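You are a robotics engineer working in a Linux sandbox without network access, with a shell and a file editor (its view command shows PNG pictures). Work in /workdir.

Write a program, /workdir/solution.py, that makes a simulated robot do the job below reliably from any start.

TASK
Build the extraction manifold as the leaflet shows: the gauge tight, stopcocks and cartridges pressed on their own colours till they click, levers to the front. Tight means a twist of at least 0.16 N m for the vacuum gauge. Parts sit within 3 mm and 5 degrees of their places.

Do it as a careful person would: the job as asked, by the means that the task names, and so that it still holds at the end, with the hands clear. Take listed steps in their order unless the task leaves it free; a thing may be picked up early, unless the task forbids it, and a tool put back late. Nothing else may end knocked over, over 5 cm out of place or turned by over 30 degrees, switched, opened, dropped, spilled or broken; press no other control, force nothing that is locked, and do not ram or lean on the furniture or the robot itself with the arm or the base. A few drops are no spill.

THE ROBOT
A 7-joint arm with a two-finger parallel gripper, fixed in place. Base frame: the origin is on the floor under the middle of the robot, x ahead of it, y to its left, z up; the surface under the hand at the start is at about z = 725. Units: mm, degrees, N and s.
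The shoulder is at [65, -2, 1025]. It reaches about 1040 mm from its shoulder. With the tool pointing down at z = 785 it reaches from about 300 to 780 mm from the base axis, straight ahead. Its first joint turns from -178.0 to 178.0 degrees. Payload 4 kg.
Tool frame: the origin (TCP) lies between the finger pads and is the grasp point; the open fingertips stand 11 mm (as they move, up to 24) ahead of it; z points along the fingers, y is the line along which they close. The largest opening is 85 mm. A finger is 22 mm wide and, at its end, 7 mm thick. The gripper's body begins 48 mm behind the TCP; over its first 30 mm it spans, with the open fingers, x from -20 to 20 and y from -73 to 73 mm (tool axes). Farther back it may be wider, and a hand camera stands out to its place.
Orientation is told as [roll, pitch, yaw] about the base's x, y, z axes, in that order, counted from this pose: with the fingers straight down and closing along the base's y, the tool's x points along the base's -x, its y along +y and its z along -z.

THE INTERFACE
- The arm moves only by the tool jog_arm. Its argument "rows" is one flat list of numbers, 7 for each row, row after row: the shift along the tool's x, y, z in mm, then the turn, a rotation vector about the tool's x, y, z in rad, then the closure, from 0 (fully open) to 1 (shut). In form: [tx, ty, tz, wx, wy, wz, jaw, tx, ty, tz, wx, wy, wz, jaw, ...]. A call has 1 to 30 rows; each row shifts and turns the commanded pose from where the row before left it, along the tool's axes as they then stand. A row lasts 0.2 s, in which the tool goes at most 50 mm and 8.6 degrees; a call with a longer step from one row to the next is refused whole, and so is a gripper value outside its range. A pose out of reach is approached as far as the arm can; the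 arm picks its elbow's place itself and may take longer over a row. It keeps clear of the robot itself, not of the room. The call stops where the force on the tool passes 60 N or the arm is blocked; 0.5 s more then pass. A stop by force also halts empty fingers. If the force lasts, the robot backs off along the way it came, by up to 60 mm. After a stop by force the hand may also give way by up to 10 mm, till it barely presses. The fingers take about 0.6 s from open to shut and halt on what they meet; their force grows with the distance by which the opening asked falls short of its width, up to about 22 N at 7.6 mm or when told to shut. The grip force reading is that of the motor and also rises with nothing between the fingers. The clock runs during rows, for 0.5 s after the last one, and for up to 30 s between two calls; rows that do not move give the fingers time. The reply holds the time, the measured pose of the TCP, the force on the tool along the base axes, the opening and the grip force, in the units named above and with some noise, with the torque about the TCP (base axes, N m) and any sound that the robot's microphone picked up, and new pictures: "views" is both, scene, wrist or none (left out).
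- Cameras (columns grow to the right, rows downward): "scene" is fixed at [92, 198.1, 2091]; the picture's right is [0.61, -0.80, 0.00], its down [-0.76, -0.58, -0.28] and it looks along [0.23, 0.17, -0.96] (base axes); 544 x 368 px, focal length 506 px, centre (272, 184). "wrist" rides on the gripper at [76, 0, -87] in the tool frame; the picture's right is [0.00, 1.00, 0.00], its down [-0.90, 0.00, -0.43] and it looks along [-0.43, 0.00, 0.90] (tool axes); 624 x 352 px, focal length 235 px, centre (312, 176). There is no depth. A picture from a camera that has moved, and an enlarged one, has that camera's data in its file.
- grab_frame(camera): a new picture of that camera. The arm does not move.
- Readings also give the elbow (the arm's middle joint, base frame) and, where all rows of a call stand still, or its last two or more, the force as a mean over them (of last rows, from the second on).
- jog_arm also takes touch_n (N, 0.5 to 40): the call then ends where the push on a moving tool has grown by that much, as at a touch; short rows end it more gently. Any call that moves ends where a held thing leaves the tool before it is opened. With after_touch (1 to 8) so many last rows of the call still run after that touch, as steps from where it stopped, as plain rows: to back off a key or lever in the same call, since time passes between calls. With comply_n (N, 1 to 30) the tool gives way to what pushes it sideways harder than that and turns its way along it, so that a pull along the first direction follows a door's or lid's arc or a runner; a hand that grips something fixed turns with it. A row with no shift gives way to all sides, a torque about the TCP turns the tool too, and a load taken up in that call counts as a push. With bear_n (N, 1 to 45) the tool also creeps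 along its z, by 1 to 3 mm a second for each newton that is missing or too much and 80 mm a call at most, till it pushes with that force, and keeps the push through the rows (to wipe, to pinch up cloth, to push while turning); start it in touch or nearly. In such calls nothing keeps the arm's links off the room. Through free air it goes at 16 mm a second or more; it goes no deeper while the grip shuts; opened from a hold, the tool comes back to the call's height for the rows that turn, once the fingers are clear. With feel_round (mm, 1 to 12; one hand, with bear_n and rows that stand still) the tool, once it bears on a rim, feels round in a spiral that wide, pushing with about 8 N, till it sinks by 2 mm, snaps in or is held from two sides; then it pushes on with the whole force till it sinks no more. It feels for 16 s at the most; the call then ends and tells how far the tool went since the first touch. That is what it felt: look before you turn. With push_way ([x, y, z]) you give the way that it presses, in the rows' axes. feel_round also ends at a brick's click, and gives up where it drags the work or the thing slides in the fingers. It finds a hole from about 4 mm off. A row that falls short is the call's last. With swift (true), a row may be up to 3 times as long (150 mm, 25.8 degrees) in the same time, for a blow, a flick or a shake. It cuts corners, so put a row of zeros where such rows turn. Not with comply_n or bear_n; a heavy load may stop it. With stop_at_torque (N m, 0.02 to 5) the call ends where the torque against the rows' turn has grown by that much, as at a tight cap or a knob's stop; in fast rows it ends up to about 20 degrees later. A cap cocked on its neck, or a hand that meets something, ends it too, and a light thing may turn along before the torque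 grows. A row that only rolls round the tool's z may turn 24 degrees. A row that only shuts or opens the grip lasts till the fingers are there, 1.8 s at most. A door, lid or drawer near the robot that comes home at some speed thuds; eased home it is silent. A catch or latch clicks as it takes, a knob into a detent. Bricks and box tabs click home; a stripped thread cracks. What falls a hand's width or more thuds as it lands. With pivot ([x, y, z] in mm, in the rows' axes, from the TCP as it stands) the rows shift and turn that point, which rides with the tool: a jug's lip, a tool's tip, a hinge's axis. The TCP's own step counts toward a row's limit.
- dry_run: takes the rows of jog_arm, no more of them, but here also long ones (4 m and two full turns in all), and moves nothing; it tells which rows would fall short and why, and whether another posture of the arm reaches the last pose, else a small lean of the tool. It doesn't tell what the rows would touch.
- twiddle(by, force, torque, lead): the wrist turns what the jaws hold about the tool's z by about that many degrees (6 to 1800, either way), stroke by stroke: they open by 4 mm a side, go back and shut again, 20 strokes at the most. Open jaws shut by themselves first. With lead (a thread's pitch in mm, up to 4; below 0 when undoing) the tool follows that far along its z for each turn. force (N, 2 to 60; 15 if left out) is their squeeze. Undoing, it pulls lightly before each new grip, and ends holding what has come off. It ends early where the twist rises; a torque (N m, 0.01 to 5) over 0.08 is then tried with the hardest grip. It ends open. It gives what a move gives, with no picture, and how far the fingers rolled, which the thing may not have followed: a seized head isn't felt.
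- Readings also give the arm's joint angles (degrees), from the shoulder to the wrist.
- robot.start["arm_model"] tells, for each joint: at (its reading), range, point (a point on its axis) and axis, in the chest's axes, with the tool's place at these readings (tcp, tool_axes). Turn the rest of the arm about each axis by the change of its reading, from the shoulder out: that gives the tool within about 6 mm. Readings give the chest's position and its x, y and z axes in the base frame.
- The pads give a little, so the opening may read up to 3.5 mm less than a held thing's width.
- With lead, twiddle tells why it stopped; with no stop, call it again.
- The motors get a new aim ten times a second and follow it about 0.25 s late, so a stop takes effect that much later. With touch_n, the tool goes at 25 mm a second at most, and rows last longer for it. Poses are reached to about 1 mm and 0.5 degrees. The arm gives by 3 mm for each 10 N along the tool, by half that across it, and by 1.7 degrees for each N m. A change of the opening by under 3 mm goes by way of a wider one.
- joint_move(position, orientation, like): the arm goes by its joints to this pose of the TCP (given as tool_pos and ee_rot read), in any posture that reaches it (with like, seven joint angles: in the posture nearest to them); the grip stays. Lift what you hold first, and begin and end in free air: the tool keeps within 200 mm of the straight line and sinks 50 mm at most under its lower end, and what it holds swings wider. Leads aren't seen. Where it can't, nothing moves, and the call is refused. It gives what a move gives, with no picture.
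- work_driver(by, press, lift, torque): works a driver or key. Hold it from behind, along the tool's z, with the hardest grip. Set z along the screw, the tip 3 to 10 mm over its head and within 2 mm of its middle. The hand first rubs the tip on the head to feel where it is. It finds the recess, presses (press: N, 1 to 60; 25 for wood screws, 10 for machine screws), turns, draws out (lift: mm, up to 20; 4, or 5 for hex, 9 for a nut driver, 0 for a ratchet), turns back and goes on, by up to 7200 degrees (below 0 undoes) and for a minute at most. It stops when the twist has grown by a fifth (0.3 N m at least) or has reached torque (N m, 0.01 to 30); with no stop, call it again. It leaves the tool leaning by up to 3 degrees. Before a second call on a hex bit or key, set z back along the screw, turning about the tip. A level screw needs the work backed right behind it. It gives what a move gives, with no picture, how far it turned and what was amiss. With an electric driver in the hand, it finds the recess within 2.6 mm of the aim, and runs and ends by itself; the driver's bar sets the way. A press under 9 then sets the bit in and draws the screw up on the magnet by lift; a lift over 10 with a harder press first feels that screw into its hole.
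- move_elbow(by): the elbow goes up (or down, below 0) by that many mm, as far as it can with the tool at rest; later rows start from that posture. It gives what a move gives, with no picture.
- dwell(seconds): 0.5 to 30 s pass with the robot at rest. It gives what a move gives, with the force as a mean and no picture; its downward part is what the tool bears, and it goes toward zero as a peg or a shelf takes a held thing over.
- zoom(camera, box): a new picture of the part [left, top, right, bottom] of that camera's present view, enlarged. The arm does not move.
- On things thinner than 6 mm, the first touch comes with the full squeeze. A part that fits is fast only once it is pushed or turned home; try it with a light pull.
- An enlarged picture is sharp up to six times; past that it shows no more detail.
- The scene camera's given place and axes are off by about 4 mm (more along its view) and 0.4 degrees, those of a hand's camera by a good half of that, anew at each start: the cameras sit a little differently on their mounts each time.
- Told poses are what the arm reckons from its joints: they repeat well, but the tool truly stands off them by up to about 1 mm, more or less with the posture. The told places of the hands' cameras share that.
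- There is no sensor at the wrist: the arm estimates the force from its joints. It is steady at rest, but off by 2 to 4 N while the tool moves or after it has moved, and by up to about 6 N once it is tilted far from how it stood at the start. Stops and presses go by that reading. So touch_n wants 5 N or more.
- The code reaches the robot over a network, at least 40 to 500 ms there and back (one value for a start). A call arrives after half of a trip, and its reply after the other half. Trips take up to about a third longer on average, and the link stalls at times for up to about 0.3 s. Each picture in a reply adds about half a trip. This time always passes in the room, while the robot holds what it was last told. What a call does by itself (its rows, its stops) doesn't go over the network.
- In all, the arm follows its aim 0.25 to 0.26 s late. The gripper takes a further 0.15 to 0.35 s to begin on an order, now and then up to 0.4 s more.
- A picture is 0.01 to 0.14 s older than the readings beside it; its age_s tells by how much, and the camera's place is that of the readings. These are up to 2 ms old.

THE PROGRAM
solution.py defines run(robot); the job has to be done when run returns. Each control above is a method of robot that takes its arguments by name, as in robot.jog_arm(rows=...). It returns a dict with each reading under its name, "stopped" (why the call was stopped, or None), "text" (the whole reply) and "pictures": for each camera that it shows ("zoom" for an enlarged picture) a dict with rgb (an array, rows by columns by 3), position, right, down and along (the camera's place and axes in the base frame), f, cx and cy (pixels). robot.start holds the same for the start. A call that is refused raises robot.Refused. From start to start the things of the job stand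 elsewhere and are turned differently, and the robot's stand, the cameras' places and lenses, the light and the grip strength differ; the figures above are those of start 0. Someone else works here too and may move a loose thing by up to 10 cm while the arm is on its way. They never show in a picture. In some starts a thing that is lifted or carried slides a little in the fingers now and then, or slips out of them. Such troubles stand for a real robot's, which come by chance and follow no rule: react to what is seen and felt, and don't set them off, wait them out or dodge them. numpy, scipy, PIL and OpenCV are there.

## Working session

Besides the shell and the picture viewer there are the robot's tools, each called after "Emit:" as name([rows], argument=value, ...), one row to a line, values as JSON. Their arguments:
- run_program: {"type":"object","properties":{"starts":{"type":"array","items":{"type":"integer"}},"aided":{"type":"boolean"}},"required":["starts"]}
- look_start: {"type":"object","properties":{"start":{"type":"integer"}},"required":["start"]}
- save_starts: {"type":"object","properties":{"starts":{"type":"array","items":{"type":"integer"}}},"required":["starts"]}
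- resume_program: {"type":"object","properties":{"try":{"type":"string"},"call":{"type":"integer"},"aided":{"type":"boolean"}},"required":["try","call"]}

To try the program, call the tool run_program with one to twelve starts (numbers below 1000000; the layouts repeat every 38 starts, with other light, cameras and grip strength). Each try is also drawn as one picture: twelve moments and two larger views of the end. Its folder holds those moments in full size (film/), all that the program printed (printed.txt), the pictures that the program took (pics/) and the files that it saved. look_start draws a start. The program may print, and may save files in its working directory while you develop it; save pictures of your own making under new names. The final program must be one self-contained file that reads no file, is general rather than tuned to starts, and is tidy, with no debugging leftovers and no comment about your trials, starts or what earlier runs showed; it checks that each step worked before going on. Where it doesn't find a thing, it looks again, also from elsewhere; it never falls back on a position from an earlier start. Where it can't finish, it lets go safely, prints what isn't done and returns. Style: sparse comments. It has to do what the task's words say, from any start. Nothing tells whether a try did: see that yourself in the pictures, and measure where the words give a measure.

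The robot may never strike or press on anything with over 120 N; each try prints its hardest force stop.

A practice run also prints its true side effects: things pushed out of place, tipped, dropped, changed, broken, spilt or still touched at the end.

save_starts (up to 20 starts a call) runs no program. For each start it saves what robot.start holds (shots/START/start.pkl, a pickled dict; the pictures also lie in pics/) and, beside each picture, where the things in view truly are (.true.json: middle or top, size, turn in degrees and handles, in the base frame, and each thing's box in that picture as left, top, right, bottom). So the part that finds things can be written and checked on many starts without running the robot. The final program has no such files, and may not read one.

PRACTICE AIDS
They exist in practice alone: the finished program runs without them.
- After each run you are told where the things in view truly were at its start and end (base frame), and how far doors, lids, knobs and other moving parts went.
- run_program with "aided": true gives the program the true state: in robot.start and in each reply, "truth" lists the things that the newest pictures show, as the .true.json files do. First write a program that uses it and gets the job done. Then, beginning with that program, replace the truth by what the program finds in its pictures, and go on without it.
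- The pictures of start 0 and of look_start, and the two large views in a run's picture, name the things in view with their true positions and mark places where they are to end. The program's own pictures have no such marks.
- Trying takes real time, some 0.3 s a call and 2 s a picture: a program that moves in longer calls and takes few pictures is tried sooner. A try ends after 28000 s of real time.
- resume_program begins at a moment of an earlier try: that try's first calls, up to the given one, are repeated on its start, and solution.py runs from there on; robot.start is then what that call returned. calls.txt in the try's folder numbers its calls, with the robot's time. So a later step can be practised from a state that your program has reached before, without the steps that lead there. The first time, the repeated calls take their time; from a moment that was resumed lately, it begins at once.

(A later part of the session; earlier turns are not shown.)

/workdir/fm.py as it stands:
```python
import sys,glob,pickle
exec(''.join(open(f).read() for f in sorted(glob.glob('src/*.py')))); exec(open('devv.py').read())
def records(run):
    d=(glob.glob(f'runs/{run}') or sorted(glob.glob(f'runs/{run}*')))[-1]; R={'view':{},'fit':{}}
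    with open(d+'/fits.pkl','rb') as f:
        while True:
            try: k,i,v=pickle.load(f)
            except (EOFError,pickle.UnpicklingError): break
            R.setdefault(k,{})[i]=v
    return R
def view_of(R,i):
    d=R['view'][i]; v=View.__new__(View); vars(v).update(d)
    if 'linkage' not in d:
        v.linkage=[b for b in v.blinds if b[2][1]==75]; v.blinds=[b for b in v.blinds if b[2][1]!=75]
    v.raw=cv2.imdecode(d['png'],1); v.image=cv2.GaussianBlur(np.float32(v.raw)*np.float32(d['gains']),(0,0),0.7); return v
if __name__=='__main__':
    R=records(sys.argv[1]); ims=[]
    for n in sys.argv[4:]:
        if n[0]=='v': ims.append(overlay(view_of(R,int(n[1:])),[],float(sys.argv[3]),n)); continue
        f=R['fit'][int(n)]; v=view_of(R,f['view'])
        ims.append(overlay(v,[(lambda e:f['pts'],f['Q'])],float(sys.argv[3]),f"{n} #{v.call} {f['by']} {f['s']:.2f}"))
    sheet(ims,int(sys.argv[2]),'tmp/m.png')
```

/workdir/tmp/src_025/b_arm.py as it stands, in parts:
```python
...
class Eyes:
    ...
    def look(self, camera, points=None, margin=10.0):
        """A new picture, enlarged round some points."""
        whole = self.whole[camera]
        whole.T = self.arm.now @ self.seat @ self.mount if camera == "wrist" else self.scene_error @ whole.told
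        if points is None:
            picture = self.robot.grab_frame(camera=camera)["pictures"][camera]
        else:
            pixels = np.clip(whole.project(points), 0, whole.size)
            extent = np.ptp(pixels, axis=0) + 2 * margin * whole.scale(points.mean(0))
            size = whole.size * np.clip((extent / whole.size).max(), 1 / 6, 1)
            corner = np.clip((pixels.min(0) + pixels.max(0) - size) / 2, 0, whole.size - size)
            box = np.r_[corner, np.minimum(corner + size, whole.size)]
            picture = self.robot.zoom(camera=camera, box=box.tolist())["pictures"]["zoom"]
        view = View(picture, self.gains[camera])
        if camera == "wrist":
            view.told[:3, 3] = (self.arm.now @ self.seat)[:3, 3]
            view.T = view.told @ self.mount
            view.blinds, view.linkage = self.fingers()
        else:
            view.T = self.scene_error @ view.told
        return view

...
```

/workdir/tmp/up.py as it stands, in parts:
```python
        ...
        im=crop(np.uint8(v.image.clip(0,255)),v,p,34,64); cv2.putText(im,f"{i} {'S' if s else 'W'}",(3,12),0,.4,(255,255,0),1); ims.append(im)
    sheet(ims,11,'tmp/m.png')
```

Emit:
run_program(starts=[20,21,22,23,24,25,26,27,28])

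```text
start 20: the program ran to its end; ended at 622 s after 392 calls; force stops 0; side effects: none; picture: runs/028_start20/film.png
truly, at the start (base frame, mm): vacuum tank middle [337.0, 510.0, 771.0], turned -90.0 degrees; grey tube rack middle [32.0, 632.0, 760.0], turned -53.0 degrees; collection tube middle [73.0, 760.0, 763.0], turned -58.0 degrees; collection tube middle [95.0, 724.0, 763.0], turned -58.0 degrees; collection tube middle [117.0, 688.0, 763.0], turned -58.0 degrees; collection tube middle [140.0, 653.0, 763.0], turned -58.0 degrees; manifold lid middle [237.0, 814.0, 739.0], turned 71.0 degrees; red stopcock middle [553.0, 293.0, 762.0], turned -54.0 degrees; red cartridge middle [587.0, 352.0, 763.0], turned -69.0 degrees; yellow stopcock middle [523.0, 374.0, 762.0], turned -89.0 degrees; yellow cartridge middle [617.0, 273.0, 763.0], turned -69.0 degrees; green stopcock middle [569.0, 253.0, 762.0], turned -39.0 degrees; green cartridge middle [572.0, 391.0, 763.0], turned -69.0 degrees; blue stopcock middle [537.0, 334.0, 762.0], turned -79.0 degrees; blue cartridge middle [602.0, 312.0, 763.0], turned -69.0 degrees; vacuum gauge middle [645.0, 351.0, 760.0], turned -69.0 degrees
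truly, at the end (base frame, mm): vacuum tank middle [337.0, 510.0, 771.0], turned -90.0 degrees; grey tube rack middle [336.0, 544.0, 773.0], turned -91.0 degrees; manifold lid middle [336.0, 542.0, 826.0], turned -90.0 degrees; red stopcock middle [332.0, 605.0, 849.0], turned -91.0 degrees; red cartridge middle [337.0, 605.0, 893.0], turned -29.0 degrees; yellow stopcock middle [332.0, 563.0, 849.0], turned -90.0 degrees; yellow cartridge middle [336.0, 563.0, 893.0], turned -28.0 degrees; green stopcock middle [331.0, 522.0, 849.0], turned -91.0 degrees; green cartridge middle [336.0, 522.0, 893.0], turned -28.0 degrees; blue stopcock middle [331.0, 480.0, 849.0], turned -91.0 degrees; blue cartridge middle [336.0, 480.0, 893.0], turned -29.0 degrees; vacuum gauge middle [336.0, 397.0, 774.0], turned -44.0 degrees; white fittings stand middle [598.0, 334.0, 739.0], turned -69.0 degrees; leaflet middle [604.0, 725.0, 858.0], turned -57.0 degrees; white tube stand middle [106.0, 706.0, 738.0], turned -58.0 degrees
The manifold is built.

start 21: the program ran to its end; ended at 104 s after 65 calls; force stops 0; side effects: none; picture: runs/028_start21/film.png
truly, at the start (base frame, mm): vacuum tank middle [479.0, 453.0, 771.0], turned -6.0 degrees; grey tube rack middle [272.0, 533.0, 760.0], turned -134.0 degrees; collection tube middle [129.0, 686.0, 763.0], turned -33.0 degrees; collection tube middle [164.0, 663.0, 763.0], turned -33.0 degrees; collection tube middle [199.0, 640.0, 763.0], turned -33.0 degrees; collection tube middle [235.0, 617.0, 763.0], turned -33.0 degrees; manifold lid middle [249.0, 853.0, 739.0], turned 13.0 degrees; red stopcock middle [649.0, 241.0, 762.0], turned -44.0 degrees; red cartridge middle [672.0, 305.0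, 763.0], turned -59.0 degrees; yellow stopcock middle [605.0, 316.0, 762.0], turned -79.0 degrees; yellow cartridge middle [715.0, 233.0, 763.0], turned -59.0 degrees; green stopcock middle [671.0, 204.0, 762.0], turned -29.0 degrees; green cartridge middle [651.0, 341.0, 763.0], turned -59.0 degrees; blue stopcock middle [627.0, 279.0, 762.0], turned -69.0 degrees; blue cartridge middle [694.0, 269.0, 763.0], turned -59.0 degrees; vacuum gauge middle [730.0, 315.0, 760.0], turned -59.0 degrees
truly, at the end (base frame, mm): vacuum tank middle [479.0, 453.0, 771.0], turned -6.0 degrees; grey tube rack middle [272.0, 533.0, 760.0], turned -134.0 degrees; collection tube middle [129.0, 686.0, 763.0], turned -33.0 degrees; collection tube middle [164.0, 663.0, 763.0], turned -33.0 degrees; collection tube middle [199.0, 640.0, 763.0], turned -33.0 degrees; collection tube middle [235.0, 617.0, 763.0], turned -33.0 degrees; manifold lid middle [249.0, 853.0, 739.0], turned 13.0 degrees; red stopcock middle [649.0, 241.0, 762.0], turned -44.0 degrees; red cartridge middle [672.0, 305.0, 763.0], turned -59.0 degrees; yellow stopcock middle [605.0, 316.0, 762.0], turned -79.0 degrees; yellow cartridge middle [715.0, 233.0, 763.0], turned -59.0 degrees; green stopcock middle [671.0, 204.0, 762.0], turned -29.0 degrees; green cartridge middle [651.0, 341.0, 763.0], turned -59.0 degrees; blue stopcock middle [627.0, 279.0, 762.0], turned -69.0 degrees; blue cartridge middle [694.0, 269.0, 763.0], turned -59.0 degrees; vacuum gauge middle [730.0, 315.0, 760.0], turned -59.0 degrees
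gauge: it is out of reach
gauge: it is out of reach
gauge: it is out of reach
gauge: it is out of reach
gauge: it is out of reach
Not done: gauge, rack, tube 1, tube 2, tube 3, tube 4, lid, red stopcock, yellow stopcock, green stopcock, blue stopcock, red cartridge, yellow cartridge, green cartridge, blue cartridge

start 22: the program ran to its end; ended at 660 s after 398 calls; force stops 0; side effects: none; picture: runs/028_start22/film.png
truly, at the start (base frame, mm): vacuum tank middle [344.0, 348.0, 771.0], turned -117.0 degrees; grey tube rack middle [71.0, 467.0, 760.0], turned -30.0 degrees; collection tube middle [144.0, 539.0, 763.0], turned -15.0 degrees; collection tube middle [184.0, 528.0, 763.0], turned -15.0 degrees; collection tube middle [225.0, 517.0, 763.0], turned -15.0 degrees; collection tube middle [266.0, 506.0, 763.0], turned -15.0 degrees; manifold lid middle [400.0, 666.0, 739.0], turned -138.0 degrees; red stopcock middle [563.0, 145.0, 762.0], turned -23.0 degrees; red cartridge middle [561.0, 213.0, 763.0], turned -38.0 degrees; yellow stopcock middle [494.0, 199.0, 762.0], turned -58.0 degrees; yellow cartridge middle [627.0, 161.0, 763.0], turned -38.0 degrees; green stopcock middle [597.0, 119.0, 762.0], turned -8.0 degrees; green cartridge middle [528.0, 239.0, 763.0], turned -38.0 degrees; blue stopcock middle [528.0, 172.0, 762.0], turned -48.0 degrees; blue cartridge middle [594.0, 187.0, 763.0], turned -38.0 degrees; vacuum gauge middle [611.0, 243.0, 760.0], turned -38.0 degrees
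truly, at the end (base frame, mm): vacuum tank middle [344.0, 348.0, 771.0], turned -117.0 degrees; manifold lid middle [359.0, 376.0, 826.0], turned -117.0 degrees; red stopcock middle [384.0, 435.0, 849.0], turned -117.0 degrees; red cartridge middle [388.0, 433.0, 893.0], turned -1.0 degrees; yellow stopcock middle [365.0, 397.0, 849.0], turned -117.0 degrees; yellow cartridge middle [369.0, 395.0, 893.0], turned -1.0 degrees; green stopcock middle [346.0, 360.0, 849.0], turned -117.0 degrees; green cartridge middle [350.0, 358.0, 893.0], turned -27.0 degrees; blue stopcock middle [327.0, 322.0, 849.0], turned -117.0 degrees; blue cartridge middle [331.0, 321.0, 893.0], turned -1.0 degrees; vacuum gauge middle [293.0, 247.0, 774.0], turned 67.0 degrees; white tube stand middle [205.0, 522.0, 738.0], turned -15.0 degrees; white fittings stand middle [580.0, 203.0, 739.0], turned -38.0 degrees
The manifold is built.

start 23: the program ran to its end; ended at 988 s after 490 calls; force stops 0; side effects: none; picture: runs/028_start23/film.png
truly, at the start (base frame, mm): vacuum tank middle [446.0, 532.0, 771.0], turned -23.0 degrees; grey tube rack middle [234.0, 492.0, 760.0], turned -27.0 degrees; collection tube middle [121.0, 747.0, 763.0], turned -55.0 degrees; collection tube middle [145.0, 712.0, 763.0], turned -55.0 degrees; collection tube middle [168.0, 678.0, 763.0], turned -55.0 degrees; collection tube middle [192.0, 643.0, 763.0], turned -55.0 degrees; manifold lid middle [229.0, 831.0, 739.0], turned -57.0 degrees; red stopcock middle [558.0, 252.0, 762.0], turned -27.0 degrees; red cartridge middle [562.0, 320.0, 763.0], turned -42.0 degrees; yellow stopcock middle [494.0, 311.0, 762.0], turned -62.0 degrees; yellow cartridge middle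 [624.0, 264.0, 763.0], turned -42.0 degrees; green stopcock middle [591.0, 224.0, 762.0], turned -12.0 degrees; green cartridge middle [531.0, 348.0, 763.0], turned -42.0 degrees; blue stopcock middle [526.0, 282.0, 762.0], turned -52.0 degrees; blue cartridge middle [593.0, 292.0, 763.0], turned -42.0 degrees; vacuum gauge middle [614.0, 346.0, 760.0], turned -42.0 degrees
truly, at the end (base frame, mm): vacuum tank middle [446.0, 532.0, 771.0], turned -23.0 degrees; grey tube rack middle [417.0, 546.0, 773.0], turned -23.0 degrees; manifold lid middle [417.0, 545.0, 826.0], turned -23.0 degrees; red stopcock middle [357.0, 566.0, 849.0], turned -23.0 degrees; red cartridge middle [359.0, 570.0, 893.0], turned -2.0 degrees; yellow stopcock middle [396.0, 549.0, 849.0], turned -23.0 degrees; yellow cartridge middle [398.0, 554.0, 893.0], turned -23.0 degrees; green stopcock middle [434.0, 533.0, 849.0], turned -23.0 degrees; green cartridge middle [436.0, 537.0, 893.0], turned -23.0 degrees; blue stopcock middle [473.0, 516.0, 849.0], turned -24.0 degrees; blue cartridge middle [475.0, 521.0, 893.0], turned -23.0 degrees; vacuum gauge middle [550.0, 488.0, 774.0], turned -57.0 degrees; leaflet middle [631.0, 677.0, 858.0], turned -42.0 degrees; white fittings stand middle [579.0, 309.0, 739.0], turned -42.0 degrees; white tube stand middle [157.0, 695.0, 738.0], turned -55.0 degrees
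gauge: it slipped out of the fingers
rack: it slipped out of the fingers
The manifold is built.

start 24: the program ran to its end; ended at 669 s after 405 calls; force stops 0; side effects: none; picture: runs/028_start24/film.png
truly, at the start (base frame, mm): vacuum tank middle [509.0, -47.0, 771.0], turned -13.0 degrees; grey tube rack middle [368.0, 278.0, 760.0], turned 70.0 degrees; collection tube middle [481.0, 389.0, 763.0], turned -74.0 degrees; collection tube middle [492.0, 349.0, 763.0], turned -74.0 degrees; collection tube middle [504.0, 308.0, 763.0], turned -74.0 degrees; collection tube middle [515.0, 268.0, 763.0], turned -74.0 degrees; manifold lid middle [682.0, 315.0, 739.0], turned -178.0 degrees; red stopcock middle [371.0, -269.0, 762.0], turned -81.0 degrees; red cartridge middle [428.0, -231.0, 763.0], turned -96.0 degrees; yellow stopcock middle [380.0, -182.0, 762.0], turned -116.0 degrees; yellow cartridge middle [419.0, -315.0, 763.0], turned -96.0 degrees; green stopcock middle [367.0, -312.0, 762.0], turned -66.0 degrees; green cartridge middle [432.0, -190.0, 763.0], turned -96.0 degrees; blue stopcock middle [375.0, -225.0, 762.0], turned -106.0 degrees; blue cartridge middle [423.0, -273.0, 763.0], turned -96.0 degrees; vacuum gauge middle [479.0, -258.0, 760.0], turned -96.0 degrees
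truly, at the end (base frame, mm): vacuum tank middle [509.0, -47.0, 771.0], turned -14.0 degrees; grey tube rack middle [477.0, -38.0, 773.0], turned -14.0 degrees; manifold lid middle [477.0, -40.0, 826.0], turned -14.0 degrees; red stopcock middle [414.0, -29.0, 849.0], turned -13.0 degrees; red cartridge middle [416.0, -25.0, 893.0], turned -75.0 degrees; yellow stopcock middle [455.0, -39.0, 849.0], turned -14.0 degrees; yellow cartridge middle [456.0, -35.0, 893.0], turned -77.0 degrees; green stopcock middle [496.0, -49.0, 849.0], turned -14.0 degrees; green cartridge middle [498.0, -44.0, 893.0], turned -75.0 degrees; blue stopcock middle [537.0, -59.0, 849.0], turned -14.0 degrees; blue cartridge middle [539.0, -54.0, 893.0], turned -76.0 degrees; vacuum gauge middle [619.0, -74.0, 774.0], turned 12.0 degrees; leaflet middle [803.0, -48.0, 858.0], turned -91.0 degrees; white fittings stand middle [429.0, -253.0, 739.0], turned -96.0 degrees
tube 2: it isn't where it should be
The manifold is built.

start 25: the program ran to its end; ended at 1018 s after 551 calls; force stops 0; side effects: none; picture: runs/028_start25/film.png
truly, at the start (base frame, mm): vacuum tank middle [336.0, 402.0, 771.0], turned 120.0 degrees; grey tube rack middle [76.0, 538.0, 760.0], turned -61.0 degrees; collection tube middle [124.0, 660.0, 763.0], turned -50.0 degrees; collection tube middle [151.0, 628.0, 763.0], turned -50.0 degrees; collection tube middle [178.0, 596.0, 763.0], turned -50.0 degrees; collection tube middle [206.0, 564.0, 763.0], turned -50.0 degrees; manifold lid middle [234.0, 702.0, 739.0], turned 147.0 degrees; red stopcock middle [573.0, 215.0, 762.0], turned -57.0 degrees; red cartridge middle [609.0, 272.0, 763.0], turned -72.0 degrees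; yellow stopcock middle [546.0, 297.0, 762.0], turned -92.0 degrees; yellow cartridge middle [636.0, 192.0, 763.0], turned -72.0 degrees; green stopcock middle [587.0, 174.0, 762.0], turned -42.0 degrees; green cartridge middle [596.0, 312.0, 763.0], turned -72.0 degrees; blue stopcock middle [559.0, 256.0, 762.0], turned -82.0 degrees; blue cartridge middle [622.0, 232.0, 763.0], turned -72.0 degrees; vacuum gauge middle [667.0, 269.0, 760.0], turned -72.0 degrees
truly, at the end (base frame, mm): vacuum tank middle [336.0, 402.0, 771.0], turned 120.0 degrees; grey tube rack middle [352.0, 374.0, 773.0], turned -60.0 degrees; manifold lid middle [352.0, 374.0, 826.0], turned 120.0 degrees; red stopcock middle [387.0, 322.0, 849.0], turned 119.0 degrees; red cartridge middle [383.0, 319.0, 893.0], turned -60.0 degrees; yellow stopcock middle [366.0, 358.0, 849.0], turned 119.0 degrees; yellow cartridge middle [362.0, 356.0, 893.0], turned -33.0 degrees; green stopcock middle [345.0, 395.0, 849.0], turned 119.0 degrees; green cartridge middle [341.0, 393.0, 893.0], turned -47.0 degrees; blue stopcock middle [324.0, 431.0, 849.0], turned 120.0 degrees; blue cartridge middle [320.0, 429.0, 893.0], turned -32.0 degrees; vacuum gauge middle [280.0, 500.0, 774.0], turned 118.0 degrees; white tube stand middle [165.0, 612.0, 738.0], turned -50.0 degrees; leaflet middle [510.0, 718.0, 858.0], turned -54.0 degrees; white fittings stand middle [619.0, 251.0, 739.0], turned -71.0 degrees
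gauge: it slipped out of the fingers
green cartridge: it doesn't click home
green cartridge: it isn't where it should be
The manifold is built.

start 26: the program ran to its end; ended at 630 s after 398 calls; force stops 0; side effects: none; picture: runs/028_start26/film.png
truly, at the start (base frame, mm): vacuum tank middle [373.0, 423.0, 771.0], turned -147.0 degrees; grey tube rack middle [59.0, 541.0, 760.0], turned 136.0 degrees; collection tube middle [94.0, 663.0, 763.0], turned -48.0 degrees; collection tube middle [122.0, 631.0, 763.0], turned -48.0 degrees; collection tube middle [150.0, 600.0, 763.0], turned -48.0 degrees; collection tube middle [178.0, 569.0, 763.0], turned -48.0 degrees; manifold lid middle [226.0, 737.0, 739.0], turned -110.0 degrees; red stopcock middle [564.0, 289.0, 762.0], turned -24.0 degrees; red cartridge middle [563.0, 357.0, 763.0], turned -39.0 degrees; yellow stopcock middle [496.0, 344.0, 762.0], turned -59.0 degrees; yellow cartridge middle [629.0, 305.0, 763.0], turned -39.0 degrees; green stopcock middle [598.0, 263.0, 762.0], turned -9.0 degrees; green cartridge middle [531.0, 384.0, 763.0], turned -39.0 degrees; blue stopcock middle [530.0, 317.0, 762.0], turned -49.0 degrees; blue cartridge middle [596.0, 331.0, 763.0], turned -39.0 degrees; vacuum gauge middle [614.0, 386.0, 760.0], turned -39.0 degrees
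truly, at the end (base frame, mm): vacuum tank middle [373.0, 423.0, 771.0], turned -147.0 degrees; grey tube rack middle [401.0, 441.0, 773.0], turned 33.0 degrees; collection tube middle [454.0, 474.0, 775.0], turned -87.0 degrees; collection tube middle [418.0, 453.0, 775.0], turned -87.0 degrees; collection tube middle [348.0, 406.0, 775.0], turned -72.0 degrees; manifold lid middle [401.0, 441.0, 826.0], turned -147.0 degrees; red stopcock middle [451.0, 479.0, 849.0], turned -147.0 degrees; red cartridge middle [453.0, 475.0, 893.0], turned -27.0 degrees; yellow stopcock middle [415.0, 456.0, 849.0], turned -146.0 degrees; yellow cartridge middle [418.0, 452.0, 893.0], turned -28.0 degrees; green stopcock middle [382.0, 434.0, 849.0], turned -164.0 degrees; green cartridge middle [383.0, 430.0, 893.0], turned -28.0 degrees; blue stopcock middle [345.0, 410.0, 849.0], turned -147.0 degrees; blue cartridge middle [348.0, 407.0, 893.0], turned -28.0 degrees; vacuum gauge middle [278.0, 362.0, 774.0], turned 79.0 degrees; white fittings stand middle [582.0, 347.0, 739.0], turned -39.0 degrees
The manifold is built.

start 27: the program ran to its end; ended at 657 s after 397 calls; force stops 0; side effects: none; picture: runs/028_start27/film.png
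truly, at the start (base frame, mm): vacuum tank middle [298.0, 488.0, 771.0], turned -176.0 degrees; grey tube rack middle [25.0, 609.0, 760.0], turned -49.0 degrees; collection tube middle [76.0, 677.0, 763.0], turned -45.0 degrees; collection tube middle [105.0, 648.0, 763.0], turned -45.0 degrees; collection tube middle [135.0, 618.0, 763.0], turned -45.0 degrees; collection tube middle [165.0, 589.0, 763.0], turned -45.0 degrees; manifold lid middle [174.0, 754.0, 739.0], turned -28.0 degrees; red stopcock middle [457.0, 192.0, 762.0], turned -12.0 degrees; red cartridge middle [443.0, 259.0, 763.0], turned -27.0 degrees; yellow stopcock middle [380.0, 232.0, 762.0], turned -47.0 degrees; yellow cartridge middle [518.0, 221.0, 763.0], turned -27.0 degrees; green stopcock middle [496.0, 173.0, 762.0], turned 3.0 degrees; green cartridge middle [406.0, 278.0, 763.0], turned -27.0 degrees; blue stopcock middle [418.0, 212.0, 762.0], turned -37.0 degrees; blue cartridge middle [480.0, 240.0, 763.0], turned -27.0 degrees; vacuum gauge middle [486.0, 297.0, 760.0], turned -27.0 degrees
truly, at the end (base frame, mm): vacuum tank middle [298.0, 488.0, 771.0], turned -176.0 degrees; grey tube rack middle [332.0, 491.0, 773.0], turned 5.0 degrees; manifold lid middle [331.0, 490.0, 826.0], turned -176.0 degrees; red stopcock middle [394.0, 499.0, 849.0], turned -176.0 degrees; red cartridge middle [394.0, 495.0, 893.0], turned 5.0 degrees; yellow stopcock middle [352.0, 496.0, 849.0], turned -175.0 degrees; yellow cartridge middle [352.0, 491.0, 893.0], turned 4.0 degrees; green stopcock middle [310.0, 493.0, 849.0], turned -176.0 degrees; green cartridge middle [310.0, 488.0, 893.0], turned 4.0 degrees; blue stopcock middle [268.0, 490.0, 849.0], turned -175.0 degrees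; blue cartridge middle [268.0, 485.0, 893.0], turned 4.0 degrees; vacuum gauge middle [185.0, 479.0, 774.0], turned 95.0 degrees; white tube stand middle [120.0, 633.0, 738.0], turned -45.0 degrees; white fittings stand middle [463.0, 253.0, 739.0], turned -27.0 degrees; leaflet middle [504.0, 792.0, 858.0], turned -55.0 degrees
The manifold is built.

start 28: the program ran to its end; ended at 639 s after 405 calls; force stops 0; side effects: none; picture: runs/028_start28/film.png
truly, at the start (base frame, mm): vacuum tank middle [394.0, 384.0, 771.0], turned -132.0 degrees; grey tube rack middle [18.0, 527.0, 760.0], turned -48.0 degrees; collection tube middle [55.0, 618.0, 763.0], turned -44.0 degrees; collection tube middle [85.0, 588.0, 763.0], turned -44.0 degrees; collection tube middle [116.0, 559.0, 763.0], turned -44.0 degrees; collection tube middle [146.0, 530.0, 763.0], turned -44.0 degrees; manifold lid middle [237.0, 651.0, 739.0], turned -75.0 degrees; red stopcock middle [500.0, 222.0, 762.0], turned -41.0 degrees; red cartridge middle [519.0, 287.0, 763.0], turned -56.0 degrees; yellow stopcock middle [451.0, 294.0, 762.0], turned -76.0 degrees; yellow cartridge middle [566.0, 218.0, 763.0], turned -56.0 degrees; green stopcock middle [525.0, 187.0, 762.0], turned -26.0 degrees; green cartridge middle [496.0, 322.0, 763.0], turned -56.0 degrees; blue stopcock middle [475.0, 258.0, 762.0], turned -66.0 degrees; blue cartridge middle [543.0, 253.0, 763.0], turned -56.0 degrees; vacuum gauge middle [576.0, 300.0, 760.0], turned -56.0 degrees
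truly, at the end (base frame, mm): vacuum tank middle [394.0, 384.0, 771.0], turned -132.0 degrees; manifold lid middle [416.0, 409.0, 826.0], turned -132.0 degrees; red stopcock middle [455.0, 458.0, 849.0], turned -133.0 degrees; red cartridge middle [458.0, 455.0, 893.0], turned -42.0 degrees; yellow stopcock middle [426.0, 427.0, 849.0], turned -133.0 degrees; yellow cartridge middle [430.0, 424.0, 893.0], turned -21.0 degrees; green stopcock middle [398.0, 396.0, 849.0], turned -133.0 degrees; green cartridge middle [402.0, 393.0, 893.0], turned -42.0 degrees; blue stopcock middle [370.0, 365.0, 849.0], turned -133.0 degrees; blue cartridge middle [373.0, 362.0, 893.0], turned -42.0 degrees; vacuum gauge middle [317.0, 300.0, 774.0], turned 70.0 degrees; white fittings stand middle [534.0, 272.0, 739.0], turned -56.0 degrees; leaflet middle [569.0, 654.0, 858.0], turned -51.0 degrees; white tube stand middle [100.0, 574.0, 738.0], turned -44.0 degrees
The manifold is built.
```

```bash
cd /workdir && ls runs/028_start26 runs/028_start26/pics | head -20; ls runs/028_start26/pics | wc -l; sed -n 285,325p runs/028_start26/calls.txt | cut -c1-200; cat tmp/plan.py
```

```text
runs/028_start26:
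calls.txt
film
film.png
pics
printed.txt
solution.py

runs/028_start26/pics:
000_scene.json
000_scene.png
000_wrist.json
000_wrist.png
001_scene.json
001_scene.png
002_zoom.json
002_zoom.png
003_zoom.json
003_zoom.png
004_zoom.json
212
285 459.8 s jog_arm
286 459.8 s zoom
287 460.9 s jog_arm
288 465.2 s jog_arm
289 467.2 s jog_arm
290 467.3 s zoom
291 468.9 s jog_arm
292 469.0 s zoom
293 470.5 s jog_arm
294 472.0 s jog_arm
295 473.4 s jog_arm
296 474.8 s jog_arm
297 476.1 s jog_arm
298 479.3 s jog_arm
299 480.4 s jog_arm
300 482.2 s jog_arm
301 483.4 s jog_arm
302 484.6 s jog_arm
303 484.6 s zoom
304 487.3 s jog_arm
305 490.7 s jog_arm
306 490.8 s zoom
307 490.9 s zoom
308 491.9 s jog_arm
309 493.3 s jog_arm
310 495.7 s jog_arm
311 497.0 s jog_arm
312 497.1 s zoom
313 498.5 s jog_arm
314 501.5 s jog_arm
315 501.6 s zoom
316 501.7 s zoom
317 502.7 s jog_arm
318 504.3 s jog_arm
319 507.3 s jog_arm
320 509.4 s jog_arm
321 510.6 s jog_arm
322 512.2 s jog_arm
323 513.3 s jog_arm
324 514.7 s jog_arm
325 514.8 s zoom
import sys,json,collections; sys.path.insert(0,'.')
from fm import *
class Done(Exception): pass
class Fake(Job):
    def __init__(s,n):
        class R: start=pickle.load(open(f'shots/{n}/start.pkl','rb'))
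        s.arm=Arm(R); s.places={}; s.part=None; s.fast=set(); s.notes=[]
        L=json.load(open(f'shots/{n}/pics/000_scene.true.json'))['things']; g=lambda nm:[t for t in L if t['name'].endswith(nm)][0]
        for th,nm,off in ((TANK,'tank',(-33,0)),(RACK,'rack',(0,0)),(LID,'lid',(0,0))):
            t=g(nm); s.places[th]=None,pose(*t['centre'][:2],BENCH,t['yaw'])@pose(*off)
        for th,nm in ((STAND,'collection tube'),(TRAY,'cartridge')):
            Q=[t for t in L if t['name'].endswith(nm)]; Q[3]; s.places[th]=None,pose(*np.mean([t['centre'][:2] for t in Q],0),BENCH,Q[0]['yaw'])
        s.places.update({tube: (STAND, pose(x, 0, 5)) for tube, x in zip(TUBES, ROW)}); s.places[GAUGE]=TRAY,GAUGE_SLOT
        for c,x,y in zip(('yellow','blue','red','green'),ROW,(-20,-10,15,30)): s.places[STOPCOCKS[c]]=TRAY,pose(x,-48.3,20,y)
        for c,x in zip(('green','red','blue','yellow'),ROW): s.places[CARTRIDGES[c]]=TRAY,pose(x,0,3)
    def pick(s,part,lift,target,options):
        try: g,p=s.choose(part,s.where(part),lift,target,options)
        except OutOfReach:
            if part not in LARGE:
                ob=s.obstacles(part); W=s.where(part); E=s.where(target)@options[0][1]
                print('  tank in part frame',apply(inv(W),s.where(TANK)[:3,3]).round(),round(wrap(yaw_of(s.where(TANK))-yaw_of(W))))
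                for h in (90,270):
                    print('  ',h,' | '.join(f"{l}: "+' '.join(f"{clearance(A@part.grasp(h,l),24,ob):.0f},{s.arm.spare(A@part.grasp(h,l)):.0f}{'x' if s.arm.strain(A@part.grasp(h,l))==np.inf else ''}" for A in (W,E)) for l in (-30,-12,0,20,35)), round(s.arm.wind(W@part.grasp(h,0))),round(s.arm.wind(E@part.grasp(h,0))))
            raise
        s.places[part]=s.goal=target,p
        if part not in LARGE or p[2,3]<TANK.height: raise Done
        s.notes.append('rest')
    def bring_large(s,*a): pass
    def insert(s,*a): pass
    def release(s,*a): pass
    def drag(s,part,headings):
        cost,hook,way=min(s.drags(part,headings),key=lambda p:p[0],default=(np.inf,0,0))
        if cost==np.inf: raise Trouble('nodrag')
        T=s.where(part); side=0 if T[:3,1]@way<0 else 180; T=T@pose(yaw=side); x=apply(inv(T),hook[:3,3])[0]; sh=50/(1+(x/80)**2)
        s.places[part]=None,T@pose(0,-sh,0,-np.degrees(sh*x/6400))@pose(yaw=side); s.notes.append('drag' if s.gap(part)>-0 else 'DRAGHIT'); s.gap(part)>0 or print('   drag',part.name,round(x),side,s.where(part)[:2,3].round(),round(yaw_of(s.where(part))))
    def gap(s,th):
        lo,hi=th.corners.min(0),th.corners.max(0); P=apply(s.where(th),rectangle(*(lo+hi)[:2]/2,2,*(hi-lo)[:2]/2,EITHER,5)[:,:3])
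        return min(distance_to(apply(inv(s.where(o)),P),o.corners.min(0),o.corners.max(0)).min() for o in LARGE if o is not th and s.places[o][0] is None)
rng=np.random.default_rng(int(sys.argv[1])); tot=collections.Counter(); notes=collections.Counter()
for rep in range(int(sys.argv[2])):
  for n in range(20):
    try: j=Fake(n)
    except IndexError: continue
    if rep==0: notes[f'gap{min(j.gap(t) for t in LARGE)//10*10:.0f}']+=1
    th=LARGE[rng.choice(5,p=[.4,.1,.15,.1,.25])]; T=j.where(th)
    while True:
        a=rng.uniform(0,7); j.places[th]=None,pose(*rng.uniform(50,100)*np.array([np.cos(a),np.sin(a)]))@T
        if j.gap(th)>10: break
    gap=j.gap(th); tot[th.name]+=1; bad=[]
    for name,step in j.steps()[2:]:
        try: step()
        except Done: pass
        except Trouble as e:
            bad.append(name+':'+str(e)[:9])
            if name in('rack','lid'): break
    notes.update(set(j.notes))
    if bad or 'DRAGHIT' in j.notes: print(n,th.name,f'gap {gap:.0f} far {np.hypot(*(j.where(th)[:2,3]-j.arm.shoulder[:2])):.0f}',bad,j.notes,flush=True)
print(tot,notes)
```

```bash
cd /workdir && cat > pm.py <<'E'
import sys,glob,cv2,numpy as np
# pm.py rundir from to : montage of the pictures taken by calls from..to
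d,a,b=sys.argv[1],int(sys.argv[2]),int(sys.argv[3]); cols=int(sys.argv[4]) if len(sys.argv)>4 else 3
calls=[l.split() for l in open(d+'/calls.txt')]; k=0; ims=[]
for c in calls:
    if c[-1] in('zoom','grab_frame'):
        k+=1
        if a<=int(c[0])<=b:
            im=cv2.resize(cv2.imread(glob.glob(f'{d}/pics/{k:03d}_*.png')[0]),(624,352)); cv2.putText(im,f'call {c[0]} pic {k}',(5,20),0,.7,(0,0,255),2); ims.append(im)
while len(ims)%cols: ims.append(0*ims[0])
cv2.imwrite('tmp/m.png',np.vstack([np.hstack(ims[i:i+cols]) for i in range(0,len(ims),cols)]))
E
sed -n 236,303p runs/028_start26/calls.txt | awk '{printf "%s:%s:%s ", $1,$2,substr($4,1,1)}'; python3 pm.py runs/028_start26 255 280
```

```text
236:383.5:j 237:385.5:j 238:385.5:z 239:387.2:j 240:387.2:z 241:388.7:j 242:390.2:j 243:391.6:j 244:393.0:j 245:396.3:j 246:397.5:j 247:399.3:j 248:400.4:j 249:401.8:j 250:402.0:z 251:406.9:j 252:411.0:j 253:411.1:z 254:411.2:z 255:412.2:j 256:413.6:j 257:416.2:j 258:417.6:j 259:417.6:z 260:418.7:j 261:424.2:j 262:426.2:j 263:426.3:z 264:428.0:j 265:428.0:z 266:429.5:j 267:431.0:j 268:432.4:j 269:433.8:j 270:435.1:j 271:438.5:j 272:439.7:j 273:441.4:j 274:442.6:j 275:443.8:j 276:443.9:z 277:447.7:j 278:451.9:j 279:451.9:z 280:452.1:z 281:453.1:j 282:454.5:j 283:455.8:j 284:458.4:j 285:459.8:j 286:459.8:z 287:460.9:j 288:465.2:j 289:467.2:j 290:467.3:z 291:468.9:j 292:469.0:z 293:470.5:j 294:472.0:j 295:473.4:j 296:474.8:j 297:476.1:j 298:479.3:j 299:480.4:j 300:482.2:j 301:483.4:j 302:484.6:j 303:484.6:z Traceback (most recent call last):
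  File "/workdir/pm.py", line 9, in <module>
    im=cv2.resize(cv2.imread(glob.glob(f'{d}/pics/{k:03d}_*.png')[0]),(624,352)); cv2.putText(im,f'call {c[0]} pic {k}',(5,20),0,.7,(0,0,255),2); ims.append(im)
                             ~~~~~~~~~~~~~~~~~~~~~~~~~~~~~~~~~~~~^^^
IndexError: list index out of range
```

View /workdir/tmp/m.png

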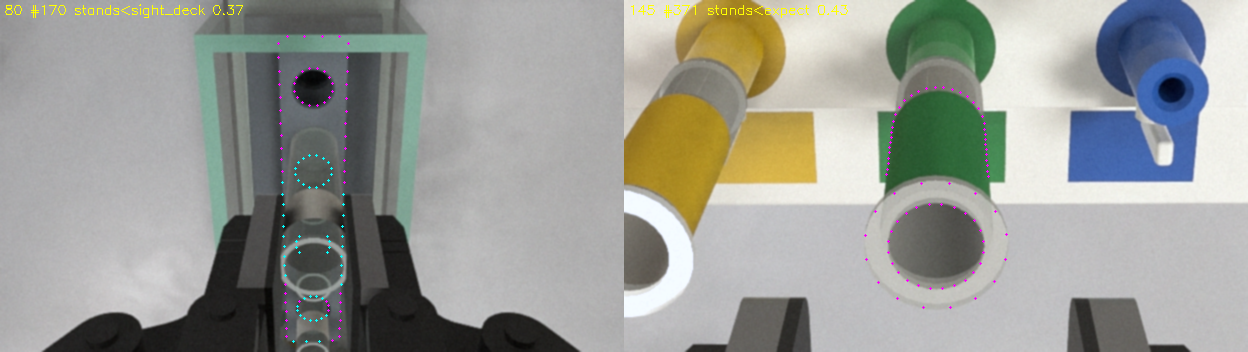

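```bash
cd /workdir && ls runs/028_start26/pics/*.png | xargs -n1 basename | tr '\n' ' ' | sed 's/_zoom.png//g'; echo; grep -cE "zoom|grab" runs/028_start26/calls.txt; cat runs/028_start26/pics/$(ls runs/028_start26/pics | tail -2 | head -1)
```

```text
000_scene.png 000_wrist.png 001_scene.png 002 003 004 005 006 009_scene.png 010 012 013 016 017 019 020 023 024_wrist.png 025 030 031 037 041 042 101 108 112 114 123 126 127 132 136 137 148 150 151 157 160 161 169 171 172 178 181 182 193 195 196 202 205 206 214 217 223 226 228 236 239 240 245 249 251 259 263 264 270 274 276 287 291 292 297 301 303 315 318 319 326 330 332 344 347 348 353 356 357 367 370 371 376 381 382 391 394 395 400 405 406 415 418 419 425 429 430 442 
104
{"position": [388.7, 343.7, 1066.4], "right": [-0.8386, -0.5446, 0.0012], "down": [-0.4912, 0.7573, 0.4303], "along": [-0.2353, 0.3603, -0.9027], "f": 1095.0, "cx": 320.2, "cy": 178.8, "age_s": 0.037}
```

```bash
cd /workdir && cat > pm.py <<'E'
import sys,glob,cv2,numpy as np
# pm.py rundir from to : montage of the pictures taken by calls from..to
d,a,b=sys.argv[1],int(sys.argv[2]),int(sys.argv[3]); cols=int(sys.argv[4]) if len(sys.argv)>4 else 3
calls=[l.split() for l in open(d+'/calls.txt')]; ims=[]
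P=sorted(glob.glob(f'{d}/pics/*.png'),key=lambda p:int(p.split('/')[-1].split('_')[0]))[2:]
for c,p in zip([c for c in calls if c[-1] in('zoom','grab_frame')],P):
    if a<=int(c[0])<=b:
        im=cv2.resize(cv2.imread(p),(624,352)); cv2.putText(im,f'call {c[0]} {p.split("/")[-1]}',(5,20),0,.7,(0,0,255),2); ims.append(im)
while len(ims)%cols: ims.append(0*ims[0])
cv2.imwrite('tmp/m.png',np.vstack([np.hstack(ims[i:i+cols]) for i in range(0,len(ims),cols)]))
E
python3 pm.py runs/028_start26 253 277
```

```text
(no output)
```

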